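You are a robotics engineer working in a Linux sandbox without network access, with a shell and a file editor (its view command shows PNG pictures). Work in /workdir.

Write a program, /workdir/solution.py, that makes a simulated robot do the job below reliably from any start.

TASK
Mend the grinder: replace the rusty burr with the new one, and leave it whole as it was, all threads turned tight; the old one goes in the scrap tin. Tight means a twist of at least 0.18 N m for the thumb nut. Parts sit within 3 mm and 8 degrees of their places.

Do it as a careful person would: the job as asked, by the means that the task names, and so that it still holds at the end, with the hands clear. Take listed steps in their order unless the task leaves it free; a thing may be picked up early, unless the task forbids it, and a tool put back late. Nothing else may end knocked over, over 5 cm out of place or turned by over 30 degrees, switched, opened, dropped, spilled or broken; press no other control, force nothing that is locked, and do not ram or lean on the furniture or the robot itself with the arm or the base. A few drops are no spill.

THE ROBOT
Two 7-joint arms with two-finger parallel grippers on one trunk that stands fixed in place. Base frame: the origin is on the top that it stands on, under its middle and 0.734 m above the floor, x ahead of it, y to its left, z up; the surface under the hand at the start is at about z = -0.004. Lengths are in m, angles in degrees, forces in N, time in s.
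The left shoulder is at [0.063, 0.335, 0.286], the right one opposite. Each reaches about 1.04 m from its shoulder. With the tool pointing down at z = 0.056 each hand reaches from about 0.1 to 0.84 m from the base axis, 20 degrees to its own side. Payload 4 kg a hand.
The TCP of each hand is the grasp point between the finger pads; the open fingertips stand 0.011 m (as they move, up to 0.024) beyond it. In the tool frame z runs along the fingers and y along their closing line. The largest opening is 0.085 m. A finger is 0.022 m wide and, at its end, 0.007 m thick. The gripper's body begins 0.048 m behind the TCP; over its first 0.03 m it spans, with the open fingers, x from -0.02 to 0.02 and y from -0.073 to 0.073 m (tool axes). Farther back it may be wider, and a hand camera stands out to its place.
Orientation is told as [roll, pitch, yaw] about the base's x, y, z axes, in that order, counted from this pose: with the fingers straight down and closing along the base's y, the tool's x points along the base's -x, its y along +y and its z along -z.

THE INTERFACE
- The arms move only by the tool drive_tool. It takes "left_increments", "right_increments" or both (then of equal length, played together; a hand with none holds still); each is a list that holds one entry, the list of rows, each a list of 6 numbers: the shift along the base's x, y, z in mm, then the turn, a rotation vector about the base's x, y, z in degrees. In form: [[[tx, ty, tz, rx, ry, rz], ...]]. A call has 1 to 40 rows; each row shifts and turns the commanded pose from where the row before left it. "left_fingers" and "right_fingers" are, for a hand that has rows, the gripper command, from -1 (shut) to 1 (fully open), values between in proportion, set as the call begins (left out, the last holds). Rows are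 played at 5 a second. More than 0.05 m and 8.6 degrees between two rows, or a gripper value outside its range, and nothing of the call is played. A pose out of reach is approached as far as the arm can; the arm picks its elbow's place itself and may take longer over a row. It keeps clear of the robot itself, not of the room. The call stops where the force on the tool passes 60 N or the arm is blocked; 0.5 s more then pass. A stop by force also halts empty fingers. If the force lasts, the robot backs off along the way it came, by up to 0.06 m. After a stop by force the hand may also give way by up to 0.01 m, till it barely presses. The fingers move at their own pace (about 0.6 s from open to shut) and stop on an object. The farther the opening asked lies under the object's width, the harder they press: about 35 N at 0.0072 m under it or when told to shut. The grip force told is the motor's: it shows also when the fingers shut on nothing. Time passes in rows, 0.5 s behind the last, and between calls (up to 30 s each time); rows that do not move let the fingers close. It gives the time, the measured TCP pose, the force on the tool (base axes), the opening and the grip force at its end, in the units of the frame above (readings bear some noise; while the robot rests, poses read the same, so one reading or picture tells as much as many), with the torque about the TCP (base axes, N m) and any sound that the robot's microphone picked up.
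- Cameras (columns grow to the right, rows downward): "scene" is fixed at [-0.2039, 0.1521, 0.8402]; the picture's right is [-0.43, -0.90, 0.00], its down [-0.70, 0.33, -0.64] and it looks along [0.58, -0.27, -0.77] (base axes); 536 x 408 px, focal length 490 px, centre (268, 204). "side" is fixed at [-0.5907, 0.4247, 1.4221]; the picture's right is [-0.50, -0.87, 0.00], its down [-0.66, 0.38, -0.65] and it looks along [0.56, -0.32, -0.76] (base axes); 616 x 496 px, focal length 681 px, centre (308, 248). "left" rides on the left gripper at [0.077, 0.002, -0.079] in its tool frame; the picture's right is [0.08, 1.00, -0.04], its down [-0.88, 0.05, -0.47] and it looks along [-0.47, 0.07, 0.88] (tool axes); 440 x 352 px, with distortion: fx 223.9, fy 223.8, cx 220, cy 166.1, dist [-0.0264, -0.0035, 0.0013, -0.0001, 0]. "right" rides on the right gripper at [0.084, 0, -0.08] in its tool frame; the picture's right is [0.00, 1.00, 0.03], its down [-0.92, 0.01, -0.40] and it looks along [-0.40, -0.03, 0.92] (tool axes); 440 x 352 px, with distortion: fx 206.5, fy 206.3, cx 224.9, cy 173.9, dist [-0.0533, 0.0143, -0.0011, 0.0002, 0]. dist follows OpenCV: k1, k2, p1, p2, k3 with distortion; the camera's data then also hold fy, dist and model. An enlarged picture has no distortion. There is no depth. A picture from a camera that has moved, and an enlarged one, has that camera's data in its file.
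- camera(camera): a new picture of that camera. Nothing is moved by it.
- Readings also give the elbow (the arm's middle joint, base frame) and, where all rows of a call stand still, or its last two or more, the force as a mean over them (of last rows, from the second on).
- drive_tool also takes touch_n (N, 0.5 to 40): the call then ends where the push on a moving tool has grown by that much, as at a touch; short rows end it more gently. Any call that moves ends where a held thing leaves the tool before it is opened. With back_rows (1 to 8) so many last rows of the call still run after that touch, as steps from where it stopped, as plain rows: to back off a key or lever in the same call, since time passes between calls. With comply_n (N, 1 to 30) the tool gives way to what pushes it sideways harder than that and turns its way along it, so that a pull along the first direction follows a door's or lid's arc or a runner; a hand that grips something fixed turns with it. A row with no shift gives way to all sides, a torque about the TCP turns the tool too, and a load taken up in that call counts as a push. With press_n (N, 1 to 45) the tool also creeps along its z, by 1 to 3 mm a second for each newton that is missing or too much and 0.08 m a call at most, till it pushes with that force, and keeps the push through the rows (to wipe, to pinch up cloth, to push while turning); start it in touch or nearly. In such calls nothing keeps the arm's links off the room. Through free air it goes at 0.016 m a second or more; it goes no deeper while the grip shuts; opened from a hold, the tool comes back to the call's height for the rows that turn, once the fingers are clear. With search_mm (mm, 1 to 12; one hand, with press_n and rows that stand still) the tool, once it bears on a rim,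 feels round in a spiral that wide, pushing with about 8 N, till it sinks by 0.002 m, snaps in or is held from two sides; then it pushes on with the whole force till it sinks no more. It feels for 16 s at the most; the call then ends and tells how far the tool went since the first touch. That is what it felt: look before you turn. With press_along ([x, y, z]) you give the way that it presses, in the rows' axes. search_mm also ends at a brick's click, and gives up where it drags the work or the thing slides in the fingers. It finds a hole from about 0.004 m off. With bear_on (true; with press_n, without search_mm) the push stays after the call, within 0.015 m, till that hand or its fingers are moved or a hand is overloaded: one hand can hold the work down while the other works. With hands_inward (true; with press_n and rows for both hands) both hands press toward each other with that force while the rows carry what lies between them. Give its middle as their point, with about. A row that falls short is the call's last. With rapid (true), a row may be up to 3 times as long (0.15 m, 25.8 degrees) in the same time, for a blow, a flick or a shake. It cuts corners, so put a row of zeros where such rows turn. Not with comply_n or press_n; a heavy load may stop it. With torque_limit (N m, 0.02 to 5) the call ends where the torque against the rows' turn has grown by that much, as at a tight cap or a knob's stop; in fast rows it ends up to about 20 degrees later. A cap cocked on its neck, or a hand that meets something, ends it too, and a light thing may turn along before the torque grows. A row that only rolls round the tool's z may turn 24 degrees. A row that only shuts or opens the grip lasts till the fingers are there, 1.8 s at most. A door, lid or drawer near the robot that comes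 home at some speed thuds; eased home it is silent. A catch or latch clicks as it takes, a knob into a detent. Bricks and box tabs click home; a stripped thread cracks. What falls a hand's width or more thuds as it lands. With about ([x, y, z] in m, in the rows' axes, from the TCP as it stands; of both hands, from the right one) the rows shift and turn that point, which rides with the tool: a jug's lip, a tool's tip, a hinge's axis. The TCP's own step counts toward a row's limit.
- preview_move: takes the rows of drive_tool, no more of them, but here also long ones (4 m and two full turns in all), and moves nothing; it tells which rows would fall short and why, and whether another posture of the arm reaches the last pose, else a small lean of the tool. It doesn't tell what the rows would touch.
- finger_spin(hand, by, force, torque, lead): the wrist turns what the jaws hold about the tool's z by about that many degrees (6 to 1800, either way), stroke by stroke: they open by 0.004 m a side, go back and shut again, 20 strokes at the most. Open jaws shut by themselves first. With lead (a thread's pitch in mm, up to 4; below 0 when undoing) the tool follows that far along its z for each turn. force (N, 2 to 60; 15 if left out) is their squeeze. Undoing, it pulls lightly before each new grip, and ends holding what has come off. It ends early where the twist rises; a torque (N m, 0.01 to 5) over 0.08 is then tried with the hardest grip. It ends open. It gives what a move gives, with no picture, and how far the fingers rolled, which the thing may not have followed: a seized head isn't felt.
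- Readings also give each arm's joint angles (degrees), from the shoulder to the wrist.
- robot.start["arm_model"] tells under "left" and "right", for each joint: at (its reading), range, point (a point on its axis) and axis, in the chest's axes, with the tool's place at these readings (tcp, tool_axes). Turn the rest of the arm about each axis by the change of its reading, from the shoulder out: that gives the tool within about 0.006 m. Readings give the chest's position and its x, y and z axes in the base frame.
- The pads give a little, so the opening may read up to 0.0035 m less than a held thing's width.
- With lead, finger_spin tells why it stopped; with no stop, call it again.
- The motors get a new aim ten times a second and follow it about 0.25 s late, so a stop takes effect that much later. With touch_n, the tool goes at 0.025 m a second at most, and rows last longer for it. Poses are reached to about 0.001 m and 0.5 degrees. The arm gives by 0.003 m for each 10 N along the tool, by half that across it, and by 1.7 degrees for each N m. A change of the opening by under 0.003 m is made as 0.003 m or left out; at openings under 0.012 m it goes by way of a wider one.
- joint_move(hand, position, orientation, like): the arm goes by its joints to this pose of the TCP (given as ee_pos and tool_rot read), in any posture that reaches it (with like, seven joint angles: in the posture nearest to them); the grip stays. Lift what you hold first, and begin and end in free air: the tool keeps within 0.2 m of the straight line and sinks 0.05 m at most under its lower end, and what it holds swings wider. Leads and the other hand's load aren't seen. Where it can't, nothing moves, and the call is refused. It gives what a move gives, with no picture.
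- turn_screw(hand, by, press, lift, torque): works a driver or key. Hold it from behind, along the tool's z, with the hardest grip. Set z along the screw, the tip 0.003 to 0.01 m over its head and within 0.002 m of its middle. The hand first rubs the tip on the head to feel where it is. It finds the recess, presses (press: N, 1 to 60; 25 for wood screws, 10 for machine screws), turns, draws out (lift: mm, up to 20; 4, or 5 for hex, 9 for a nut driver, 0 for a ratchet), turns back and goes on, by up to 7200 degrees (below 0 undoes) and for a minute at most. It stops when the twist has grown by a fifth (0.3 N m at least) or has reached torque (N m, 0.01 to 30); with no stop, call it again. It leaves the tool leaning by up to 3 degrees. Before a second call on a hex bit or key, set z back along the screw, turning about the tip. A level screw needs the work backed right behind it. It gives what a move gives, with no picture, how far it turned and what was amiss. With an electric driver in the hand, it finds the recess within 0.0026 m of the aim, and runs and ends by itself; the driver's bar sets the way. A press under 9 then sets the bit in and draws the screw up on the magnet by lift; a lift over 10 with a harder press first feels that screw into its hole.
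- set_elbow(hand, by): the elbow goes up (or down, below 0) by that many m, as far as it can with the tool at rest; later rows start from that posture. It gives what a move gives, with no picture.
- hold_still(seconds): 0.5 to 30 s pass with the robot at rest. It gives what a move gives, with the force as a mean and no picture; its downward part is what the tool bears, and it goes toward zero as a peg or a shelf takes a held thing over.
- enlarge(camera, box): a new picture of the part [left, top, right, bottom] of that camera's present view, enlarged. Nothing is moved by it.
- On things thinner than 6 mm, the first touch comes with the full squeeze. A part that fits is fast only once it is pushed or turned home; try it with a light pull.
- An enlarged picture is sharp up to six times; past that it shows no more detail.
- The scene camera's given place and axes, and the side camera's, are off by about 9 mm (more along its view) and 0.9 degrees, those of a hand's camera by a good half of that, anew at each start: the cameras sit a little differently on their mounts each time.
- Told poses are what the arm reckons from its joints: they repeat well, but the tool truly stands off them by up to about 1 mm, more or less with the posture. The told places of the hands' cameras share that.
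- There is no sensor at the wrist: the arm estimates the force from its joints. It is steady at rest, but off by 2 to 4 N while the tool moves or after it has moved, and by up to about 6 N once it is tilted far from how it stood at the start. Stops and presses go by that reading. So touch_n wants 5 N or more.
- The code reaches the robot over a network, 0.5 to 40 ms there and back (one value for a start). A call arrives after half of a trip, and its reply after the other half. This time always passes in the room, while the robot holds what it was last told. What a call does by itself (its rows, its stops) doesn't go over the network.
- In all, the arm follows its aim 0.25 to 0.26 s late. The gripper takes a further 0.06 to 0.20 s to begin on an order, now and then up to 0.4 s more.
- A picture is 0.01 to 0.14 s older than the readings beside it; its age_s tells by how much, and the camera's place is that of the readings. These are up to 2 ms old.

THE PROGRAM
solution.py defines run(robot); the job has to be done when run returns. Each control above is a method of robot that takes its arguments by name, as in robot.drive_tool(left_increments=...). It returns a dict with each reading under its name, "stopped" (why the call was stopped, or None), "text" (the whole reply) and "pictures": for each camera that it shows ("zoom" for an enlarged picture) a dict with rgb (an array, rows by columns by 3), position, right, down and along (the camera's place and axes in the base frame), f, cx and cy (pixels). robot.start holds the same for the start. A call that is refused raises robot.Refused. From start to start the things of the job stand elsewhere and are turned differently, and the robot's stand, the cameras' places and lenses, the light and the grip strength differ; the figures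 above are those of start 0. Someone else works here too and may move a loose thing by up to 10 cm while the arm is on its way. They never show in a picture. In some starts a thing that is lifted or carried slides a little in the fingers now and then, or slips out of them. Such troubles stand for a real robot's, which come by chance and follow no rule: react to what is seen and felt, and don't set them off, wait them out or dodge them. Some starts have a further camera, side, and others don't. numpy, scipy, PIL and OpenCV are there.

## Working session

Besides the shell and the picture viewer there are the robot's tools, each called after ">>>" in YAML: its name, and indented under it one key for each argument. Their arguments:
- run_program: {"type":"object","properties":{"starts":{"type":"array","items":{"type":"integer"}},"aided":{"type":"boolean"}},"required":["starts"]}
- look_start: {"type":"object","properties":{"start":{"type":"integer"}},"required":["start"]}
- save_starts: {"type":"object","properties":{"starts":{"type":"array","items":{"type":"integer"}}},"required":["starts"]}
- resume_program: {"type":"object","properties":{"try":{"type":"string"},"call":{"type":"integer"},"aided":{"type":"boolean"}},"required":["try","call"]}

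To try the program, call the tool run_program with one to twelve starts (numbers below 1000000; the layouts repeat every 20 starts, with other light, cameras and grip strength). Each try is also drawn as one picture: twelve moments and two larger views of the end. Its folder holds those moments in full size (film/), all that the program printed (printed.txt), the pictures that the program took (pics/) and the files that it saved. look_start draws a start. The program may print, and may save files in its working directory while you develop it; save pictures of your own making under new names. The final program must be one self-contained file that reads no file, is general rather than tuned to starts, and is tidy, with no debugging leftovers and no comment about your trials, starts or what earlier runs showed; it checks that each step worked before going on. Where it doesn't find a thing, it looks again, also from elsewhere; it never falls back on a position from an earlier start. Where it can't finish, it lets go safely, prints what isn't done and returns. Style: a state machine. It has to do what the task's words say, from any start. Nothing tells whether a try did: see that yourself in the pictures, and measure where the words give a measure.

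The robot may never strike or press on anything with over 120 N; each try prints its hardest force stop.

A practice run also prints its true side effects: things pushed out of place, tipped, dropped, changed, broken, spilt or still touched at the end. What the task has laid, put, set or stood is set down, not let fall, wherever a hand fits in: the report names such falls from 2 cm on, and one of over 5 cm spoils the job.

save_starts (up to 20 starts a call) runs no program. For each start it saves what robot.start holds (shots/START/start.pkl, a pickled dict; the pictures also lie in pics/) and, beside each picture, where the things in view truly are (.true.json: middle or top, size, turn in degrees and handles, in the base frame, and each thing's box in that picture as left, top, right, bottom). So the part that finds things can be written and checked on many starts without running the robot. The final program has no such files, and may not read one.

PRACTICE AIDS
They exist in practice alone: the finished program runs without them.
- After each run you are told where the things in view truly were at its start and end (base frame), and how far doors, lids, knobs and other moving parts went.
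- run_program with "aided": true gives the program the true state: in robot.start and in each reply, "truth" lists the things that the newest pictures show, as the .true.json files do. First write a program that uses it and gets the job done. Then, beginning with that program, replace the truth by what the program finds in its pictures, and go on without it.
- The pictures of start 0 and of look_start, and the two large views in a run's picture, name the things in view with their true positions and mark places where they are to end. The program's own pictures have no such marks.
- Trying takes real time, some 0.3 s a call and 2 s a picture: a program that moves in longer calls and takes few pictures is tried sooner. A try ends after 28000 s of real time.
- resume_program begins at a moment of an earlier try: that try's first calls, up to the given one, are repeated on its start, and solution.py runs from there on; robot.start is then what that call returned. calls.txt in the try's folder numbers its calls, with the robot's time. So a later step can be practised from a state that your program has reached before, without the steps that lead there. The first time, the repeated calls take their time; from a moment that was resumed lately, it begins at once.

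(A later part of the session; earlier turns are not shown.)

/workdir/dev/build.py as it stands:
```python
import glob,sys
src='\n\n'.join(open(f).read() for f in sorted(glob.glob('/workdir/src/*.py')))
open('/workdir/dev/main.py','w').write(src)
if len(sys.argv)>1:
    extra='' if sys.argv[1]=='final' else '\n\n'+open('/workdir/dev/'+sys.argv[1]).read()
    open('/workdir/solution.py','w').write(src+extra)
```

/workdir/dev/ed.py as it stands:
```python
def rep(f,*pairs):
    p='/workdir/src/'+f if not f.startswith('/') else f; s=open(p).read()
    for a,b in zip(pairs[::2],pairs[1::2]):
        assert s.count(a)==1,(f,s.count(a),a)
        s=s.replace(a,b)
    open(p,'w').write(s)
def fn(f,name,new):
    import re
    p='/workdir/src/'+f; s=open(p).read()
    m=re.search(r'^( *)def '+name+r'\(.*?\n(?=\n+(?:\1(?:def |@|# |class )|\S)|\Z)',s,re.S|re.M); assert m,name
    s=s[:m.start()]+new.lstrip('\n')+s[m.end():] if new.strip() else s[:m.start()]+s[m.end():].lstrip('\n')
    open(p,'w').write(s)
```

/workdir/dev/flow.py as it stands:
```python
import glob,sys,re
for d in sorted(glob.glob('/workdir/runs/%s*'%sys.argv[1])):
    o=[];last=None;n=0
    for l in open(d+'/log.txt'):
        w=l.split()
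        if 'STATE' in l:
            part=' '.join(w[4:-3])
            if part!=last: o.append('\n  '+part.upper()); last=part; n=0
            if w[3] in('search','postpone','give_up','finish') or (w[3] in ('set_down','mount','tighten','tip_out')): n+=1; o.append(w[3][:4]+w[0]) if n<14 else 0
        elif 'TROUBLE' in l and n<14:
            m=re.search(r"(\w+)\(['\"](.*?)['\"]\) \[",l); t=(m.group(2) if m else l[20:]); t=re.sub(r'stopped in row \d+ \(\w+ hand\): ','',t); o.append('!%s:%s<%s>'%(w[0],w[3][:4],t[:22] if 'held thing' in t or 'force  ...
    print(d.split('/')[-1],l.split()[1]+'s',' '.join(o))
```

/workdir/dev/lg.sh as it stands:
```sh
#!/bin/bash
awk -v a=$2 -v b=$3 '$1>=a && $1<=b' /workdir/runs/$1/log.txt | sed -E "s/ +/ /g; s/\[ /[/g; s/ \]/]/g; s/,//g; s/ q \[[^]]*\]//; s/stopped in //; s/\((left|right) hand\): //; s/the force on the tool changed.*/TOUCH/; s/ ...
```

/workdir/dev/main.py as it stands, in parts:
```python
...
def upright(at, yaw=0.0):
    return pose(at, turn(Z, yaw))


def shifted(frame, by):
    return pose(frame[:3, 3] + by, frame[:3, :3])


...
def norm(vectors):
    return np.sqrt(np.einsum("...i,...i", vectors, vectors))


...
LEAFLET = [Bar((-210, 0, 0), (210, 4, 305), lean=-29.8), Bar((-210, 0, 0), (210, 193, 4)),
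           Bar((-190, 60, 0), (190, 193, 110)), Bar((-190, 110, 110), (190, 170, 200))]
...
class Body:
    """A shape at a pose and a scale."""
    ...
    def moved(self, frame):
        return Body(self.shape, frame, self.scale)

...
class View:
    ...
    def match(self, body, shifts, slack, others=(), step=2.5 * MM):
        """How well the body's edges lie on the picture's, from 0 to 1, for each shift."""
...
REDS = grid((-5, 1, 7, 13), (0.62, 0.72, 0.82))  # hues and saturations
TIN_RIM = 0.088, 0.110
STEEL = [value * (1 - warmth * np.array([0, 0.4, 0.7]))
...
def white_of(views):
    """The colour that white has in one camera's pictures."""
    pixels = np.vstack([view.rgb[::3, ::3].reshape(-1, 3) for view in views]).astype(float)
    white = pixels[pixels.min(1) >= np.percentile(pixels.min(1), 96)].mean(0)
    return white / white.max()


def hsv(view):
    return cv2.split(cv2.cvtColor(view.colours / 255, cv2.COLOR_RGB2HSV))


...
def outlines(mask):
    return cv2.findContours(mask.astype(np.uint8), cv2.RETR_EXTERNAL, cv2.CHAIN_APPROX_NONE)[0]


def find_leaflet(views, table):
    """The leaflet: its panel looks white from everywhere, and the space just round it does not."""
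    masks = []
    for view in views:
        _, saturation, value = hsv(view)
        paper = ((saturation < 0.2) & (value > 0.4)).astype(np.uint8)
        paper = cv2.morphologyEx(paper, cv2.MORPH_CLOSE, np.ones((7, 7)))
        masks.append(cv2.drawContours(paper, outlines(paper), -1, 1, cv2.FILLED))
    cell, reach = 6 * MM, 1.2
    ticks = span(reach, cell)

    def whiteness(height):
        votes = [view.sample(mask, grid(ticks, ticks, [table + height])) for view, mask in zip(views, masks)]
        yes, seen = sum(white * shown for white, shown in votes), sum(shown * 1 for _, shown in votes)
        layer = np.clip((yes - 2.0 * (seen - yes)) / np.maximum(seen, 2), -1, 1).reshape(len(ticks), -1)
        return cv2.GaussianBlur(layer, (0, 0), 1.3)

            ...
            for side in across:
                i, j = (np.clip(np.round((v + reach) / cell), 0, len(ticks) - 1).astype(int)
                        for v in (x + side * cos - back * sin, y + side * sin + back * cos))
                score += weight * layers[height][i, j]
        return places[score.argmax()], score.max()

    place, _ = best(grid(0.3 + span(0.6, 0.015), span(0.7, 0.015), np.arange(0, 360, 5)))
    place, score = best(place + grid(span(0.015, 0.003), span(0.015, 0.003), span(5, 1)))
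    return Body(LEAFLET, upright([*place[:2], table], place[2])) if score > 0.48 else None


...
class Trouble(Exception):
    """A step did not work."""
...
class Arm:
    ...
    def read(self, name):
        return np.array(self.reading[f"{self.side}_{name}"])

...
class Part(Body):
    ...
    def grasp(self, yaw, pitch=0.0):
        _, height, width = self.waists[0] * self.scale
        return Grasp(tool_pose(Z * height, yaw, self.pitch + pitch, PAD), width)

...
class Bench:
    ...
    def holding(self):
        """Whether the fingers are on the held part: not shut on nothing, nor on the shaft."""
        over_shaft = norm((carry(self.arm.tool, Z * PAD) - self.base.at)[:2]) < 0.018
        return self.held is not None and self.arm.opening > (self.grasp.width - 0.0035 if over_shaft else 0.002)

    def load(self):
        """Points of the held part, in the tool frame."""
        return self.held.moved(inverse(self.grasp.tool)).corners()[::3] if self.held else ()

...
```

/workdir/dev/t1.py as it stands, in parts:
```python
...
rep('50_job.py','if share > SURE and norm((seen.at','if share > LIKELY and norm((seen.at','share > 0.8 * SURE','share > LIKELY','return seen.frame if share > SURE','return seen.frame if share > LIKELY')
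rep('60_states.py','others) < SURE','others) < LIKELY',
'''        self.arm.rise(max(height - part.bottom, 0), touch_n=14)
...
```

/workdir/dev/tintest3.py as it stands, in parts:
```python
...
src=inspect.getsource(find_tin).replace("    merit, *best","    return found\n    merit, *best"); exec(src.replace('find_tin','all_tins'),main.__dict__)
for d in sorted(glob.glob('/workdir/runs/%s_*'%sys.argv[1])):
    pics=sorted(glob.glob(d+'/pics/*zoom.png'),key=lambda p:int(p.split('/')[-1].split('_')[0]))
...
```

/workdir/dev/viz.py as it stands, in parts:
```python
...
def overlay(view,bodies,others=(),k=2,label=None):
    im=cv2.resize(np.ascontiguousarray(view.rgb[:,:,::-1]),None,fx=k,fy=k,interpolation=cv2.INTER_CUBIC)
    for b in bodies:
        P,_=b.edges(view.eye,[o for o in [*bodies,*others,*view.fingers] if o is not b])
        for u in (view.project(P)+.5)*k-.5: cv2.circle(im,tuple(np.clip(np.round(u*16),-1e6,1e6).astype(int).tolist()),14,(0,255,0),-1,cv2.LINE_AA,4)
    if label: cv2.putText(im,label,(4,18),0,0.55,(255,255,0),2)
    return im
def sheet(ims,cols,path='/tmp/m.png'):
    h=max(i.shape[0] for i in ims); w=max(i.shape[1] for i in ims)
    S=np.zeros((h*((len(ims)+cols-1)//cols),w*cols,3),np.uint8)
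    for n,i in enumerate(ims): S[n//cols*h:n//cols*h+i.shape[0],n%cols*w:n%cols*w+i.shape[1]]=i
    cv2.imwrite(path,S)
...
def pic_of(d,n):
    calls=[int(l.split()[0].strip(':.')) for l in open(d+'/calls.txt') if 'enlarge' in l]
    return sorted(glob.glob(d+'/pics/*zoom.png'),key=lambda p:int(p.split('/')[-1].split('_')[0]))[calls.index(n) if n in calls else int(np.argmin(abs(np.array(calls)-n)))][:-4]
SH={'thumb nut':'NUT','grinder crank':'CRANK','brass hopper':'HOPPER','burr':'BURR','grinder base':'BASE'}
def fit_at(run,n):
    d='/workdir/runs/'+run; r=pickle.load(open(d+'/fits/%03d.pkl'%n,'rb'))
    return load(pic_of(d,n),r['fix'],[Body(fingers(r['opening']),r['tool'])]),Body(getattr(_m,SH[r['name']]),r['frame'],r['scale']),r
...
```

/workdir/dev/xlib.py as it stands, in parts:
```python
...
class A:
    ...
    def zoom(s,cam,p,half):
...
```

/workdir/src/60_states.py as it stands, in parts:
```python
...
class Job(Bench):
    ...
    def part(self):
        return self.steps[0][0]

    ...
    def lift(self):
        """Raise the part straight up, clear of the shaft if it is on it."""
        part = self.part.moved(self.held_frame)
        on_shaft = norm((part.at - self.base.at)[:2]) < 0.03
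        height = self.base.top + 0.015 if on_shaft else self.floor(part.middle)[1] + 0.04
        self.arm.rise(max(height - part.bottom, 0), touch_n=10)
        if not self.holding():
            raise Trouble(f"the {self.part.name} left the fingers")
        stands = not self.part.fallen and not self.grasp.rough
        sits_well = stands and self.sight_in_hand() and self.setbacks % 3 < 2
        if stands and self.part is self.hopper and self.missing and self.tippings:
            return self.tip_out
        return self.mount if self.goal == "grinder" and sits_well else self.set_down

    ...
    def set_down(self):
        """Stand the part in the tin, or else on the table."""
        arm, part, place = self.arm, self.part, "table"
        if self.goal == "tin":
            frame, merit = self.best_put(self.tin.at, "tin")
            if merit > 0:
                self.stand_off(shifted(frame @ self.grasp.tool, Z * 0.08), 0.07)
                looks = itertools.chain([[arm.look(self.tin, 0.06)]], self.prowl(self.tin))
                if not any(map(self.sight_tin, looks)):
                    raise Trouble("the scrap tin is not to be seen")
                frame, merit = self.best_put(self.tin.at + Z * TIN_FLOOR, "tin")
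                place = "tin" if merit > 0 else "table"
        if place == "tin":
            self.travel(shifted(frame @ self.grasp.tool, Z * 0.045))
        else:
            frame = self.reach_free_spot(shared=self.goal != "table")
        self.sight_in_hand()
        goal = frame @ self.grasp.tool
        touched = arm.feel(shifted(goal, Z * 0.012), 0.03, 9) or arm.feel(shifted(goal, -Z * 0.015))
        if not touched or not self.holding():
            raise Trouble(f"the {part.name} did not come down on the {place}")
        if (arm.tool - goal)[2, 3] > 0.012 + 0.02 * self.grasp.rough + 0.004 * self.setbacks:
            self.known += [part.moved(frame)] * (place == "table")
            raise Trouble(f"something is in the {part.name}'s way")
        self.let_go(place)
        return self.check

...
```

```bash
cd /workdir/dev; cat > leaftest2.py <<'E'
from viz import *
import main, inspect, sys
src=inspect.getsource(find_leaflet).replace("    return Body(LEAF","    return score,place,masks\n    return Body(LEAF"); exec(src.replace('find_leaflet','leaf2'),main.__dict__)
ims=[]
for d in ('036_start2006','033_start1006'):
    d='/workdir/runs/'+d
    pics=sorted(glob.glob(d+'/pics/*zoom.png'),key=lambda p:int(p.split('/')[-1].split('_')[0]))[:12]
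    vs=[load(p[:-4],np.zeros(6)) for p in pics]
    for g in (vs[:6],vs[6:]):
        w=white_of(g)
        for v in g: v.white=w
    s,p,M=main.leaf2(vs,-.005); print(s,p,w)
    for v,m in zip(vs,M):
        im=overlay(v,[Body(LEAFLET,upright([*p[:2],-.005],p[2]))],k=1); cv2.drawContours(im,outlines(m),-1,(255,0,0),2); ims.append(cv2.resize(im,None,fx=.6,fy=.6))
sheet(ims,6)
E
python leaftest2.py; grep -h -o '"name": "grinder leaflet"[^}]*' ../shots/{6,2006}/pics/*.true.json | head -2
```

```text
0.41122867085410797 [ 0.65 -0.1  80.  ] [1.   0.91 0.89]
0.468546035324435 [  0.53   0.4  241.  ] [1.   0.94 0.96]
```

View /tmp/m.png

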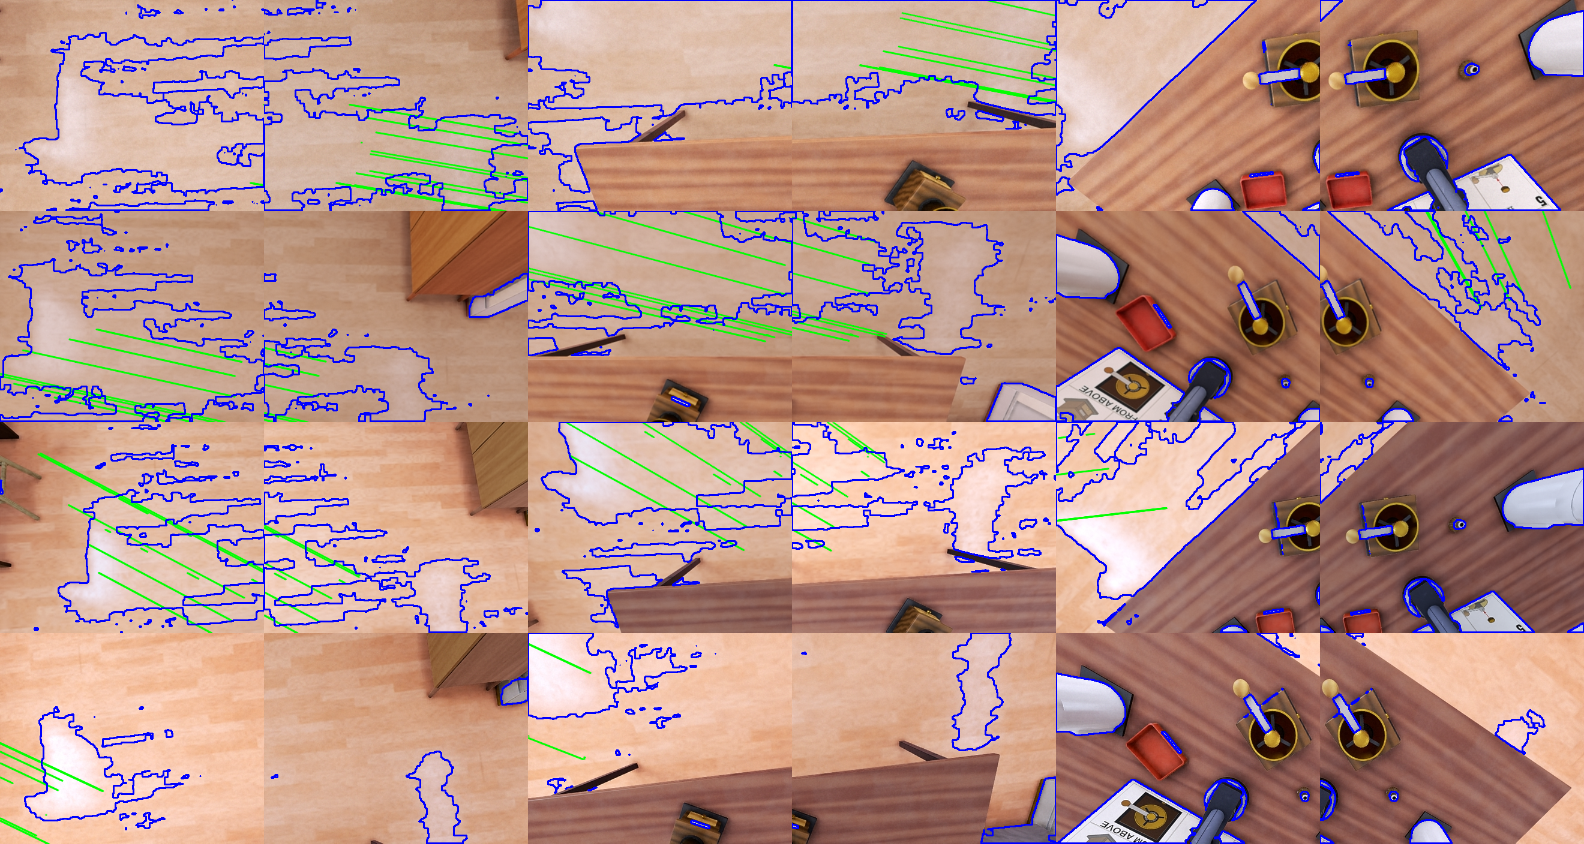

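```bash
cd /workdir/dev; python - <<'E'
from ed import *
rep('25_find.py','''    masks = []
    for view in views:
        _, saturation, value = hsv(view)
        paper = ((saturation < 0.2) & (value > 0.4)).astype(np.uint8)
        paper = cv2.morphologyEx(paper, cv2.MORPH_CLOSE, np.ones((7, 7)))
        masks.append(cv2.drawContours(paper, outlines(paper), -1, 1, cv2.FILLED))
''','''    masks = [np.mean([pale(view, limit) for limit in PALE], 0) for view in views]
''','''def find_leaflet''','''def pale(view, limit):
    """The mask of the bright patches whose saturation is under a limit, with what is printed on them."""
    _, saturation, value = hsv(view)
    mask = cv2.morphologyEx(((saturation < limit) & (value > 0.4)).astype(np.uint8), cv2.MORPH_CLOSE, np.ones((7, 7)))
    return cv2.drawContours(mask, outlines(mask), -1, 1, cv2.FILLED)


def find_leaflet''','''TIN_RIM =''','''PALE = 0.11, 0.17, 0.23  # saturations up to which a patch may be paper
TIN_RIM =''')
E
python build.py; cat > leaftest.py <<'E'
from viz import *
import main, inspect, sys
src=inspect.getsource(find_leaflet).replace("    return Body(LEAF","    return score,place\n    return Body(LEAF"); exec(src.replace('find_leaflet','leaf2'),main.__dict__)
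SETS=[(.2,),(.15,),(.11,.17,.23),(.1,.14,.18),(.08,.13,.2)]; out={k:[] for k in SETS}; fal={k:[] for k in SETS}
for d in sorted(glob.glob('/workdir/runs/%s_*'%sys.argv[1])):
    pics=sorted(glob.glob(d+'/pics/*zoom.png'),key=lambda p:int(p.split('/')[-1].split('_')[0]))[:12]
    if not pics: continue
    vs=[load(p[:-4],np.zeros(6)) for p in pics]; n=int(d.split('start')[-1])
    for g in (vs[:6],vs[6:]):
        w=white_of(g)
        for v in g: v.white=w
    T=[t for f in glob.glob('/workdir/shots/%d/pics/*.true.json'%(n%20)) for t in json.load(open(f))['things'] if 'leaf' in t['name']]
    for k in SETS:
        main.PALE=k; s,p=main.leaf2(vs,-.005); b=Body(LEAFLET,upright([*p[:2],0],p[2]))
        if T: out[k].append((s,1000*norm((b.middle-T[0]['centre'])[:2]),n))
        else: fal[k].append(round(s,2))
for k in SETS: a=np.array(sorted(out[k])); print(k,'true',a[:4,0],a[:4,2],'err',np.sort(a[:,1])[-3:],'false',np.array(fal[k]))
E
time python leaftest.py '03[346]'
```

```text
(0.2,) true [0.64 0.65 0.68 0.68] [1007. 2004. 1004. 2007.] err [10.82 13.89 14.8 ] false [0.47 0.41]
(0.15,) true [0.63 0.64 0.67 0.67] [1007. 2004.  119. 2007.] err [10.49 13.89 14.8 ] false [0.32 0.33]
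(0.11, 0.17, 0.23) true [0.63 0.64 0.67 0.67] [1007. 2004. 2007. 1004.] err [ 9.67 13.89 14.8 ] false [0.29 0.33]
(0.1, 0.14, 0.18) true [0.62 0.64 0.66 0.67] [1007. 2004. 2007.  119.] err [10.49 13.89 14.8 ] false [0.29 0.33]
(0.08, 0.13, 0.2) true [0.62 0.64 0.65 0.65] [1007. 2004. 2007.  119.] err [ 9.67 13.64 14.8 ] false [0.28 0.33]
real	3m7.897s
user	4m50.264s
sys	0m4.819s
```

```bash
cd /workdir/dev; python - <<'E'
from ed import *
rep('60_states.py','''        if not touched or not self.holding():
            raise Trouble(f"the {part.name} did not come down on the {place}")
        if (arm.tool - goal)[2, 3] > 0.012 + 0.02 * self.grasp.rough + 0.004 * self.setbacks:
            self.known += [part.moved(frame)] * (place == "table")
            raise Trouble(f"something is in the {part.name}'s way")
''','''        if not self.holding():
            raise Trouble(f"the {part.name} left the fingers")
        if not touched or (arm.tool - goal)[2, 3] > 0.012 + 0.02 * self.grasp.rough + 0.004 * self.setbacks:
            if place == "table":  # keep off this spot from now on
                self.known.append(part.moved(shifted(frame, Z * 0.04)))
            raise Trouble(f"the {part.name} did not come down on the {place}")
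''')
E
cat > shares.py <<'E'
import glob,re,sys,collections,numpy as np
D=collections.defaultdict(list)
for f in glob.glob('/workdir/runs/%s_*/log.txt'%sys.argv[1]):
    best={}
    for l in open(f):
        m=re.match(r'\s*(\d+) +\d+ fit (sight\w*) ([a-z ]+) ([\d.]+) .*ERR \[(.*?)\]',l)
        if m and 'stale' not in l:
            e=np.linalg.norm([float(x) for x in m[5].split()]); k=(m[1],m[2],m[3])
            if e<5: best[k]=max(best.get(k,0),float(m[4]))
    for k,s in best.items(): D[k[1:]].append((s,f.split('start')[-1][:-8]+':'+k[0]))
for k in sorted(D): v=sorted(D[k]); print(k,len(v),'med',v[len(v)//2][0],' '.join('%.2f@%s'%x for x in v[:6]))
E
python shares.py 034; grep -h "STATE check" -B3 ../runs/034_*/log.txt | grep -c . ; python - <<'E'
import glob,re
for f in sorted(glob.glob('/workdir/runs/034_*/log.txt')):
    L=open(f).read().split('STATE tighten')
    if len(L)<2: continue
    M=[float(x) for x in re.findall(r'Mz (\S+)',L[-1].split('STATE')[0])]
    print(f.split('start')[-1][:-8],[round(M[i+1]-M[i+2],2) for i in range(0,len(M)-2,3)],end='; ')
E
```

```text
('sight', 'brass hopper') 126 med 0.88 0.67@114:262 0.68@112:264 0.75@115:372 0.77@116:66 0.78@115:383 0.80@1001:330
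('sight', 'burr') 48 med 0.65 0.48@1002:165 0.52@113:197 0.52@114:194 0.53@110:169 0.56@1001:258 0.56@116:523
('sight', 'grinder base') 32 med 0.92 0.82@1001:197 0.85@1000:276 0.86@119:197 0.87@1000:207 0.88@1002:164 0.88@1003:190
('sight', 'grinder crank') 56 med 0.9 0.60@118:372 0.74@113:308 0.75@118:77 0.77@1003:155 0.77@1003:76 0.78@1001:320
('sight', 'thumb nut') 187 med 0.85 0.76@1003:404 0.77@1003:386 0.77@113:328 0.78@1001:340 0.78@1002:341 0.78@1003:356
('sight_in_hand', 'brass hopper') 54 med 0.9 0.73@115:378 0.84@112:166 0.86@1000:274 0.86@115:338 0.87@1000:279 0.87@114:247
('sight_in_hand', 'burr') 55 med 0.78 0.52@1000:213 0.57@1001:203 0.60@1000:248 0.62@1003:196 0.65@1001:220 0.68@118:280
('sight_in_hand', 'grinder crank') 43 med 0.85 0.61@1001:311 0.65@1001:306 0.67@116:150 0.67@118:367 0.69@1003:162 0.69@110:233
('sight_in_hand', 'thumb nut') 43 med 0.78 0.68@1001:333 0.70@1003:146 0.73@1001:124 0.73@1002:263 0.73@113:123 0.74@1002:122
449
1000 [0.28, 0.31]; 1001 [0.24, 0.23, 0.13, 0.3, 0.36]; 1002 [0.36, 0.39]; 1003 [0.29, 0.33]; 110 [0.28, 0.15, 0.29]; 112 [0.28, 0.07, 0.1, 0.41]; 113 [0.1, 0.23, 0.3, 0.39]; 114 [0.4, 0.42]; 118 [0.29, 0.33]; 119 [0.16, 0.1, 0.3, 0.31]; 
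```

```bash
cd /workdir/dev; for w in "rusty burr" "new burr"; do echo -n "check $w: "; grep -h -A1 "STATE check $w" ../runs/034_*/log.txt | grep ' fit ' | awk '{printf "%s ",$6}'; echo; done; echo -n "approach new: "; grep -h -B1 "STATE grip new" ../runs/034_*/log.txt | grep ' fit ' | awk '{printf "%s ",$6}'; echo; bash lg.sh 034_start112 216 223 150 | head; echo none > mode.txt; cd ..; python dev/build.py hooks.py
```

```text
check rusty burr: 0.73 0.72 0.72 0.65 0.77 0.70 0.65 0.72 0.75 0.56 0.74 0.73 
check new burr: 0.64 0.69 0.60 0.67 0.72 0.64 0.65 0.62 0.64 0.64 
approach new: 0.59 0.56 0.61 0.66 0.68 0.67 0.67 0.60 0.66 0.74 0.72 
216 395  l 1 {f: -0.24} [193.6 -126.7 132.7] [-0.2 29.3 44.7] F [1.1 -0.7 1.1] Mz 0.36 w 32.4 0.1 
217 397  l 9 [194.1 -126.7 217.3] [-0.3 29.3 44.7] F [-0.7 -1.2 -1.9] Mz 0.22 w 32.4 0.1 
217 397 STATE check new burr left cpu 32
218 397 fit sight burr 0.64 [188.3 -132.5 84.6] yaw 30.1 tilt 0.0 ERR [0.3 0.5 2.] yaw 74 tilt(true) 0
218 397 STATE approach hopper left cpu 32
219 399  l 1 {f: -0.19} [194. -126.7 217.1] [-0.3 29.3 44.7] F [-0.7 -1.1 -1.9] Mz 0.19 w 35.6 0.2 
220 404  l 21 [26.9 -153.5 137.2] [0.0 0.1 149.3] F [1.5 1.0 0.9] Mz 0.2 w 35.6 0.0 
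221 404 fit sight brass hopper 0.11 [23. -171.7 -1.7] yaw 51.2 tilt 0.0 ERR [51. 23.3 0.5] yaw 112 tilt(true) 0
221 404 STATE search hopper left cpu 33
222 407  l 8 [27.2 -152.7 357.5] [0.1 0.1 149.3] F [0.8 0.1 -0.1] Mz 0.02 w 35.6 0.1 
```

>>> run_program:
  starts: [115,116,2001,2003,2006,2008,2010,2012,2013,2014,2017,2019]
  aided: true

```text
start 115: the program ran to its end; ended at 1025 s after 541 calls; force stops 0; side effects: none; picture: runs/037_start115/film.png
truly, at the start (base frame, m): grinder base middle [0.229, -0.022, 0.086], turned -90.0 degrees; burr middle [0.186, 0.217, 0.013], turned -97.0 degrees; brass hopper middle [0.229, -0.022, 0.116], turned -90.0 degrees; grinder crank middle [0.229, -0.061, 0.17], turned -90.0 degrees; thumb nut middle [0.229, -0.022, 0.175], turned -90.0 degrees; rusty burr middle [0.229, -0.022, 0.096], turned -90.0 degrees; scrap top [0.168, -0.199, -0.002], turned -105.0 degrees; grinder leaflet middle [0.47, 0.069, 0.127], turned -97.0 degrees
truly, at the end (base frame, m): grinder base middle [0.228, -0.022, 0.086], turned -90.0 degrees; burr middle [0.229, -0.022, 0.096], turned -81.0 degrees; brass hopper middle [0.228, -0.022, 0.116], turned -89.0 degrees; grinder crank middle [0.227, -0.062, 0.17], turned -92.0 degrees; thumb nut middle [0.228, -0.022, 0.175], turned -129.0 degrees; rusty burr middle [0.166, -0.22, 0.017], turned -150.0 degrees; scrap top [0.165, -0.22, -0.002], turned -118.0 degrees
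The thumb nut took a twist of 0.36 N m.
The grinder is mended.

start 116: the program ran to its end; ended at 839 s after 470 calls; force stops 0; side effects: none; picture: runs/037_start116/film.png
truly, at the start (base frame, m): grinder base middle [0.169, -0.081, 0.086], turned -127.0 degrees; burr middle [0.202, 0.167, 0.013], turned -63.0 degrees; brass hopper middle [0.169, -0.081, 0.115], turned -127.0 degrees; grinder crank middle [0.145, -0.113, 0.169], turned -127.0 degrees; thumb nut middle [0.169, -0.081, 0.174], turned -127.0 degrees; rusty burr middle [0.169, -0.081, 0.095], turned -127.0 degrees; scrap top [0.186, -0.269, -0.002], turned -74.0 degrees; grinder leaflet middle [0.487, 0.024, 0.127], turned -106.0 degrees
truly, at the end (base frame, m): grinder base middle [0.169, -0.082, 0.086], turned -126.0 degrees; burr middle [0.169, -0.082, 0.095], turned -52.0 degrees; brass hopper middle [0.169, -0.082, 0.115], turned -127.0 degrees; grinder crank middle [0.144, -0.113, 0.169], turned -129.0 degrees; thumb nut middle [0.169, -0.082, 0.174], turned 52.0 degrees; rusty burr middle [0.185, -0.27, 0.017], turned -111.0 degrees; scrap top [0.186, -0.269, -0.002], turned -74.0 degrees
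The thumb nut took a twist of 0.27 N m.
The grinder is mended.

start 2001: the program ran to its end; ended at 801 s after 431 calls; force stops 0; side effects: none; picture: runs/037_start2001/film.png
truly, at the start (base frame, m): grinder base middle [0.246, 0.026, 0.095], turned -131.0 degrees; burr middle [0.238, 0.226, 0.018], turned -54.0 degrees; brass hopper middle [0.246, 0.026, 0.127], turned -131.0 degrees; grinder crank middle [0.218, -0.006, 0.182], turned -131.0 degrees; thumb nut middle [0.246, 0.026, 0.191], turned -58.0 degrees; rusty burr middle [0.246, 0.026, 0.106], turned -131.0 degrees; scrap top [0.25, -0.194, 0.002], turned -60.0 degrees; grinder leaflet middle [0.52, 0.006, 0.131], turned -91.0 degrees; scrap tin middle [0.25, -0.194, 0.011], turned -60.0 degrees
truly, at the end (base frame, m): grinder base middle [0.246, 0.026, 0.095], turned -131.0 degrees; burr middle [0.247, 0.026, 0.106], turned -88.0 degrees; brass hopper middle [0.246, 0.026, 0.127], turned -130.0 degrees; grinder crank middle [0.219, -0.006, 0.184], turned -132.0 degrees; thumb nut middle [0.246, 0.026, 0.19], turned -3.0 degrees; rusty burr middle [0.248, -0.193, 0.022], turned -144.0 degrees; scrap top [0.25, -0.194, 0.002], turned -60.0 degrees
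The thumb nut took a twist of 0.30 N m.
The grinder is mended.

start 2003: the program ran to its end; ended at 916 s after 498 calls; force stops 0; side effects: ml scrap tipped; ml scrap was pushed out of place; ml scrap was dropped, not set down; picture: runs/037_start2003/film.png
truly, at the start (base frame, m): grinder base middle [0.603, 0.042, 0.087], turned 94.0 degrees; burr middle [0.478, -0.188, 0.011], turned 86.0 degrees; brass hopper middle [0.603, 0.042, 0.118], turned 94.0 degrees; grinder crank middle [0.601, 0.083, 0.172], turned 93.0 degrees; thumb nut middle [0.603, 0.042, 0.18], turned 107.0 degrees; rusty burr middle [0.603, 0.042, 0.097], turned 94.0 degrees; scrap top [0.429, 0.214, -0.004], turned 86.0 degrees; grinder leaflet middle [0.204, 0.016, 0.124], turned 89.0 degrees; scrap tin middle [0.429, 0.214, 0.005], turned 86.0 degrees
truly, at the end (base frame, m): grinder base middle [0.603, 0.042, 0.087], turned 94.0 degrees; burr middle [0.603, 0.042, 0.097], turned 83.0 degrees; brass hopper middle [0.603, 0.041, 0.118], turned 95.0 degrees; grinder crank middle [0.602, 0.083, 0.174], turned 91.0 degrees; thumb nut middle [0.603, 0.042, 0.179], turned -1.0 degrees; rusty burr middle [0.43, 0.218, 0.006], turned 22.0 degrees; scrap top [0.264, 0.321, 0.014], turned -178.0 degrees
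The thumb nut took a twist of 0.32 N m.
The grinder is mended.

start 2006: the program ran to its end; ended at 840 s after 444 calls; force stops 0; side effects: none; picture: runs/037_start2006/film.png
truly, at the start (base frame, m): grinder base middle [0.211, -0.025, 0.087], turned 63.0 degrees; burr middle [0.114, -0.172, 0.013], turned 104.0 degrees; brass hopper middle [0.211, -0.025, 0.118], turned 63.0 degrees; grinder crank middle [0.23, 0.011, 0.173], turned 63.0 degrees; thumb nut middle [0.211, -0.025, 0.178], turned 63.0 degrees; rusty burr middle [0.211, -0.025, 0.097], turned 63.0 degrees; scrap top [0.022, 0.195, -0.002], turned 63.0 degrees
truly, at the end (base frame, m): grinder base middle [0.213, -0.026, 0.087], turned 63.0 degrees; burr middle [0.213, -0.026, 0.097], turned 103.0 degrees; brass hopper middle [0.213, -0.027, 0.118], turned 63.0 degrees; grinder crank middle [0.232, 0.009, 0.172], turned 61.0 degrees; thumb nut middle [0.213, -0.026, 0.178], turned -133.0 degrees; rusty burr middle [0.022, 0.197, 0.017], turned 64.0 degrees; scrap top [0.022, 0.195, -0.002], turned 63.0 degrees
The thumb nut took a twist of 0.37 N m.
The grinder is mended.

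start 2008: the program ran to its end; ended at 673 s after 370 calls; force stops 0; side effects: none; picture: runs/037_start2008/film.png
truly, at the start (base frame, m): grinder base middle [0.35, -0.223, 0.089], turned 31.0 degrees; burr middle [0.262, -0.068, 0.015], turned 5.0 degrees; brass hopper middle [0.35, -0.223, 0.119], turned 31.0 degrees; grinder crank middle [0.385, -0.202, 0.171], turned 31.0 degrees; thumb nut middle [0.35, -0.223, 0.179], turned 92.0 degrees; rusty burr middle [0.35, -0.223, 0.098], turned 31.0 degrees; scrap top [0.73, -0.093, 0.001], turned 19.0 degrees; grinder leaflet middle [0.415, 0.194, 0.129], turned 15.0 degrees
truly, at the end (base frame, m): grinder base middle [0.349, -0.222, 0.089], turned 31.0 degrees; burr middle [0.349, -0.222, 0.098], turned -132.0 degrees; brass hopper middle [0.35, -0.222, 0.119], turned 31.0 degrees; grinder crank middle [0.384, -0.203, 0.173], turned 29.0 degrees; thumb nut middle [0.349, -0.222, 0.178], turned -95.0 degrees; rusty burr middle [0.729, -0.094, 0.019], turned 76.0 degrees; scrap top [0.73, -0.093, 0.001], turned 19.0 degrees
The thumb nut took a twist of 0.29 N m.
The grinder is mended.

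start 2010: the program ran to its end; ended at 656 s after 368 calls; force stops 0; side effects: none; picture: runs/037_start2010/film.png
truly, at the start (base frame, m): grinder base middle [0.489, 0.054, 0.085], turned 153.0 degrees; burr middle [0.724, 0.053, 0.012], turned -157.0 degrees; brass hopper middle [0.489, 0.054, 0.115], turned 153.0 degrees; grinder crank middle [0.453, 0.073, 0.168], turned 153.0 degrees; thumb nut middle [0.489, 0.054, 0.176], turned -23.0 degrees; rusty burr middle [0.489, 0.054, 0.095], turned 153.0 degrees; scrap top [0.315, 0.108, -0.003], turned -177.0 degrees; grinder leaflet middle [0.587, -0.21, 0.126], turned 159.0 degrees; scrap tin middle [0.315, 0.108, 0.005], turned -177.0 degrees
truly, at the end (base frame, m): grinder base middle [0.489, 0.054, 0.085], turned 152.0 degrees; burr middle [0.489, 0.055, 0.095], turned 125.0 degrees; brass hopper middle [0.489, 0.055, 0.115], turned 152.0 degrees; grinder crank middle [0.455, 0.074, 0.17], turned 150.0 degrees; thumb nut middle [0.489, 0.054, 0.175], turned 144.0 degrees; rusty burr middle [0.315, 0.108, 0.016], turned -88.0 degrees; scrap top [0.315, 0.108, -0.003], turned -177.0 degrees
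The thumb nut took a twist of 0.38 N m.
The grinder is mended.

start 2012: the program ran to its end; ended at 662 s after 373 calls; force stops 0; side effects: none; picture: runs/037_start2012/film.png
truly, at the start (base frame, m): grinder base middle [0.188, -0.133, 0.093], turned -104.0 degrees; burr middle [0.193, 0.151, 0.018], turned -75.0 degrees; brass hopper middle [0.188, -0.133, 0.123], turned -104.0 degrees; grinder crank middle [0.178, -0.173, 0.177], turned -104.0 degrees; thumb nut middle [0.188, -0.133, 0.185], turned 68.0 degrees; rusty burr middle [0.188, -0.133, 0.102], turned -104.0 degrees; scrap top [0.226, -0.319, 0.002], turned -86.0 degrees; grinder leaflet middle [0.489, -0.087, 0.131], turned -76.0 degrees; scrap tin middle [0.226, -0.319, 0.011], turned -86.0 degrees
truly, at the end (base frame, m): grinder base middle [0.188, -0.133, 0.093], turned -104.0 degrees; burr middle [0.188, -0.132, 0.102], turned -45.0 degrees; brass hopper middle [0.188, -0.132, 0.123], turned -105.0 degrees; grinder crank middle [0.177, -0.171, 0.179], turned -106.0 degrees; thumb nut middle [0.188, -0.133, 0.184], turned -26.0 degrees; rusty burr middle [0.225, -0.321, 0.022], turned -134.0 degrees; scrap top [0.226, -0.319, 0.002], turned -86.0 degrees
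The thumb nut took a twist of 0.28 N m.
The grinder is mended.

start 2013: the program ran to its end; ended at 760 s after 406 calls; force stops 0; side effects: none; picture: runs/037_start2013/film.png
truly, at the start (base frame, m): grinder base middle [0.263, 0.1, 0.091], turned -81.0 degrees; burr middle [0.187, 0.254, 0.016], turned -102.0 degrees; brass hopper middle [0.263, 0.1, 0.122], turned -81.0 degrees; grinder crank middle [0.27, 0.06, 0.177], turned -81.0 degrees; thumb nut middle [0.263, 0.1, 0.183], turned 84.0 degrees; rusty burr middle [0.263, 0.1, 0.101], turned -81.0 degrees; scrap top [0.213, -0.169, 0.001], turned -80.0 degrees; grinder leaflet middle [0.519, 0.039, 0.129], turned -93.0 degrees
truly, at the end (base frame, m): grinder base middle [0.263, 0.1, 0.091], turned -81.0 degrees; burr middle [0.263, 0.101, 0.101], turned -117.0 degrees; brass hopper middle [0.264, 0.1, 0.122], turned -83.0 degrees; grinder crank middle [0.269, 0.06, 0.177], turned -83.0 degrees; thumb nut middle [0.263, 0.1, 0.183], turned -71.0 degrees; rusty burr middle [0.213, -0.169, 0.02], turned -111.0 degrees; scrap top [0.213, -0.169, 0.001], turned -80.0 degrees
The thumb nut took a twist of 0.36 N m.
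The grinder is mended.

start 2014: the program ran to its end; ended at 647 s after 362 calls; force stops 0; side effects: none; picture: runs/037_start2014/film.png
truly, at the start (base frame, m): grinder base middle [0.557, 0.024, 0.089], turned 86.0 degrees; burr middle [0.418, -0.26, 0.016], turned 69.0 degrees; brass hopper middle [0.557, 0.024, 0.119], turned 86.0 degrees; grinder crank middle [0.56, 0.063, 0.172], turned 86.0 degrees; thumb nut middle [0.557, 0.024, 0.178], turned -82.0 degrees; rusty burr middle [0.557, 0.024, 0.099], turned 86.0 degrees; scrap top [0.398, 0.195, 0.001], turned 92.0 degrees; grinder leaflet middle [0.217, 0.014, 0.13], turned 88.0 degrees; scrap tin middle [0.398, 0.195, 0.011], turned 92.0 degrees
truly, at the end (base frame, m): grinder base middle [0.557, 0.024, 0.089], turned 86.0 degrees; burr middle [0.557, 0.024, 0.099], turned 54.0 degrees; brass hopper middle [0.558, 0.024, 0.119], turned 84.0 degrees; grinder crank middle [0.562, 0.063, 0.173], turned 84.0 degrees; thumb nut middle [0.557, 0.024, 0.178], turned 24.0 degrees; rusty burr middle [0.399, 0.194, 0.02], turned -4.0 degrees; scrap top [0.398, 0.195, 0.001], turned 92.0 degrees
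The thumb nut took a twist of 0.28 N m.
The grinder is mended.

start 2017: the program ran to its end; ended at 828 s after 466 calls; force stops 0; side effects: none; picture: runs/037_start2017/film.png
truly, at the start (base frame, m): grinder base middle [0.21, -0.077, 0.093], turned -97.0 degrees; burr middle [0.207, 0.181, 0.016], turned -76.0 degrees; brass hopper middle [0.21, -0.077, 0.125], turned -97.0 degrees; grinder crank middle [0.205, -0.119, 0.18], turned -97.0 degrees; thumb nut middle [0.21, -0.077, 0.189], turned -22.0 degrees; rusty burr middle [0.21, -0.077, 0.104], turned -97.0 degrees; scrap top [0.205, -0.25, 0.001], turned -78.0 degrees; grinder leaflet middle [0.427, 0.031, 0.129], turned -99.0 degrees; scrap tin middle [0.205, -0.25, 0.01], turned -78.0 degrees
truly, at the end (base frame, m): grinder base middle [0.21, -0.077, 0.093], turned -97.0 degrees; burr middle [0.21, -0.077, 0.104], turned -92.0 degrees; brass hopper middle [0.21, -0.077, 0.125], turned -98.0 degrees; grinder crank middle [0.204, -0.118, 0.182], turned -98.0 degrees; thumb nut middle [0.21, -0.077, 0.187], turned -86.0 degrees; rusty burr middle [0.201, -0.249, 0.021], turned -140.0 degrees; scrap top [0.205, -0.25, 0.001], turned -78.0 degrees
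The thumb nut took a twist of 0.28 N m.
The grinder is mended.

start 2019: the program ran to its end; ended at 720 s after 387 calls; force stops 0; side effects: none; picture: runs/037_start2019/film.png
truly, at the start (base frame, m): grinder base middle [0.204, -0.018, 0.091], turned -48.0 degrees; burr middle [0.181, 0.234, 0.015], turned -104.0 degrees; brass hopper middle [0.204, -0.018, 0.122], turned -48.0 degrees; grinder crank middle [0.231, -0.049, 0.179], turned -48.0 degrees; thumb nut middle [0.204, -0.018, 0.184], turned -48.0 degrees; rusty burr middle [0.204, -0.018, 0.101], turned -48.0 degrees; scrap top [0.166, -0.192, 0.0], turned -88.0 degrees; grinder leaflet middle [0.423, -0.035, 0.128], turned -91.0 degrees
truly, at the end (base frame, m): grinder base middle [0.204, -0.019, 0.091], turned -48.0 degrees; burr middle [0.204, -0.019, 0.101], turned -164.0 degrees; brass hopper middle [0.204, -0.018, 0.122], turned -48.0 degrees; grinder crank middle [0.23, -0.05, 0.179], turned -49.0 degrees; thumb nut middle [0.204, -0.019, 0.184], turned -102.0 degrees; rusty burr middle [0.166, -0.191, 0.02], turned -77.0 degrees; scrap top [0.166, -0.192, 0.0], turned -88.0 degrees
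The thumb nut took a twist of 0.27 N m.
The grinder is mended.
```

```bash
cd /workdir/dev; python flow.py 037 | grep -E "^037|!|sear" | cut -c1-260; n=$(grep -m1 "STATE set_down rusty" ../runs/037_start2003/log.txt | awk '{print $1}'); bash lg.sh 037_start2003 $n $((n+34)) 165 | grep -v recognise
```

```text
037_start115 1025s 
  CRANK set_155 !156:set_<the held thing left th> sear159 
  CRANK set_325 !339:lift<the held thing left th> sear342 moun358 
  THUMB NUT moun392 !393:moun<the held thing left th> sear396 moun414 tigh515 
037_start116 839s 
  THUMB NUT moun308 !311:moun<the held thing left th> sear314 set_335 moun360 tigh441 
037_start2001 801s 
  NEW BURR !227:appr<the hand did not follow> moun247 
037_start2003 916s 
  RUSTY BURR set_202 !203:set_<the held thing left th> sear206 set_224 !227:set_<the held thing left th> sear230 !271:lift<the hand did not follow> set_273 !284:set_<the scrap tin is not to be seen> set_286 !287:set_<the held thing left th> sear290 
037_start2006 840s 
  HOPPER sear256 moun289 
037_start2008 672s 
037_start2010 656s 
037_start2012 662s 
037_start2013 760s 
037_start2014 647s 
037_start2017 828s 
  THUMB NUT moun322 !323:moun<the held thing left th> sear326 !340:lift<the held thing left th> sear343 moun358 tigh446 
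037_start2019 720s 
202 394 fit sight_in_hand burr 0.50 [603.1 41.8 195.5] yaw -0.0 tilt 0.4 ERR [1. 0.7 -1.] yaw -94 tilt(true) 0
202 394 fit sight_in_hand burr 0.56 [603.4 42.1 191.] yaw -0.0 tilt 2.9 ERR [0.6 0.6 -5.5] yaw -94 tilt(true) 0
202 394 STATE set_down rusty burr left cpu 31
203 396  l 8 [497.9 100.4 274.5] [0.3 29.8 -143.8] F [-0.5 1.4 1.8] Mz -0.14 w 0.0 26.7 [heard: thud row 8 the held thing left the tool; the commanded pose is now th
203 396 HEARD [heard: thud row 8 the held thing left the tool; the commanded pose is now the measured one]
203 396 TROUBLE set_down Trouble(row 8 the held thing left the tool; the commanded pose is now the measured one) [(set_down 1729) (stand_off 1183) (_travel2 2006) (t
203 396 STATE recover rusty burr left cpu 31
204 398  l 2 [497.9 100.4 274.4] [0.2 29.8 -143.8] F [-0.7 1.2 1.8] Mz -0.15 w 0.0 27.2 
205 399  l 1 {f: -0.24} [497.9 100.4 274.4] [0.2 29.8 -143.9] F [-0.5 1.2 1.7] Mz -0.13 w 32.9 0.1 
206 400  l 3 [497.9 100.4 274.4] [0.2 29.8 -143.9] F [-0.7 1.1 1.8] Mz -0.14 w 32.9 0.0 
206 400 STATE approach rusty burr left cpu 31
206 400 STATE search rusty burr left cpu 31
207 402  l 8 [501.1 102.7 250.3] [0.3 16.2 -179.1] F [0.8 1.7 1.3] Mz -0.09 w 32.9 0.1 
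208 404  l 7 [503.8 104.8 230.6] [-0.3 5.0 153.0] F [-0.6 1.0 0.8] Mz 0.01 w 32.9 0.0 
215 407  l 1 {f: 1.0} [503.9 104.8 230.8] [-0.3 5.1 153.0] F [-0.4 1.2 0.8] Mz 0.0 w 85.1 0.1 
216 411  l 15 [460.1 111.4 68.6] [0.1 19.8 -133.6] F [1.3 0.3 1.0] Mz 0.08 w 85.1 0.0 
217 411 fit tip_about burr 0.59 [448.4 102.7 12.2] yaw 130.2 tilt 107.2 ERR [0.6 -0.3 0.5] yaw -5 tilt(true) 107
217 411 fit tip_about burr 0.60 [448.4 102.7 12.4] yaw 130.1 tilt 107.4 ERR [0.6 -0.3 0.5] yaw -5 tilt(true) 107
217 411 fit tip_about burr 0.58 [448.4 102.6 12.1] yaw 128.3 tilt 107.2 ERR [0.6 -0.4 0.4] yaw -7 tilt(true) 107
217 411 fit tip_about burr 0.55 [448.9 103.1 16.7] yaw 128.1 tilt 111.5 ERR [0.7 -0.2 3.6] yaw -7 tilt(true) 107
217 411 fit tip_about burr 0.59 [448.4 102.8 12.5] yaw 123.9 tilt 107.5 ERR [0.6 -0.3 0.6] yaw -11 tilt(true) 107
217 411 fit tip_about burr 0.55 [448.7 103.3 16.7] yaw 132.1 tilt 111.4 ERR [0.6 -0.1 3.6] yaw -3 tilt(true) 107
217 411 fit tip_about burr 0.56 [448.4 102.8 12.5] yaw 131.8 tilt 107.4 ERR [0.7 -0.3 0.7] yaw -3 tilt(true) 107
217 411 fit tip_about burr 0.58 [448.4 102.7 12.4] yaw 136.3 tilt 107.4 ERR [0.6 -0.3 0.5] yaw 1 tilt(true) 107
217 411 STATE approach rusty burr left cpu 38
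218 419  l 1 {f: 0.18} [460.1 111.4 68.7] [0.1 19.8 -133.6] F [1.4 0.2 0.8] Mz 0.1 w 50.4 0.0 
219 421  l 10 [459.2 111.3 81.9] [-0.1 -20.8 -139.6] F [-1.4 -1.2 -0.1] Mz -0.05 w 50.4 0.0 
220 421 fit sight burr 0.63 [448.8 102.7 12.5] yaw 130.3 tilt 107.7 ERR [0.9 -0.3 0.6] yaw -5 tilt(true) 107
220 421 STATE grip rusty burr left cpu 40
221 423  l 3 [459.3 111.5 81.9] [-0.3 -21.7 -139.5] F [-1.0 0.1 0.1] Mz 0.14 w 50.4 0.1 
222 426  l 4 {touch_n: 9} [459.3 111.6 27.3] [-0.3 -21.7 -139.5] F [-0.6 -0.1 2.2] Mz 0.12 w 50.4 0.1 
223 428  l 1 {f: -1.0} [459.4 111.6 27.5] [0.0 -21.7 -139.6] F [-0.7 -2.4 0.1] Mz 0.02 w 34.7 32.8 
223 428 STATE lift rusty burr left cpu 40
224 430  l 5 {touch_n: 10} [459.2 111.5 66.1] [-0.1 -21.6 -139.6] F [-0.8 -1.2 -2.8] Mz -0.3 w 34.7 32.7 
224 430 STATE set_down rusty burr left cpu 40
225 437  l 8 [475.4 119.7 118.5] [-0.1 -7.9 -167.3] F [-0.9 0.0 -1.2] Mz -0.03 w 34.7 33.4 
226 439  l 8 [498.7 134.4 119.5] [-0.1 13.2 151.6] F [-0.8 0.4 -1.2] Mz -0.18 w 34.7 32.7 
227 441  l 8 [516.9 146.4 118.3] [0.1 28.8 120.6] F [-0.6 0.1 0.8] Mz -0.05 w 0.0 25.0 [row 5 the held thing left the tool; the commanded pose is now the measured on
227 441 TROUBLE set_down Trouble(row 5 the held thing left the tool; the commanded pose is now the measured one) [(set_down 1738) (reach_free_spot 1294) (reach 1162)
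227 441 STATE recover rusty burr left cpu 45
228 442  l 2 [516.9 146.3 118.2] [0.3 28.8 120.6] F [-0.9 0.1 0.9] Mz -0.17 w 0.0 24.7 
229 443  l 1 {f: 0.18} [516.9 146.4 118.1] [0.3 28.8 120.6] F [-1.1 0.3 0.8] Mz -0.18 w 50.4 0.0 
230 445  l 9 [516.6 146. 238.3] [0.3 28.8 120.7] F [-0.9 0.2 -0.6] Mz -0.27 w 50.4 0.1 
230 445 STATE approach rusty burr left cpu 45
230 445 STATE search rusty burr left cpu 45
231 448  l 10 [522.2 133.4 230.9] [0.0 5.2 156.9] F [-0.2 -0.2 1.2] Mz 0.04 w 50.4 0.1 
```

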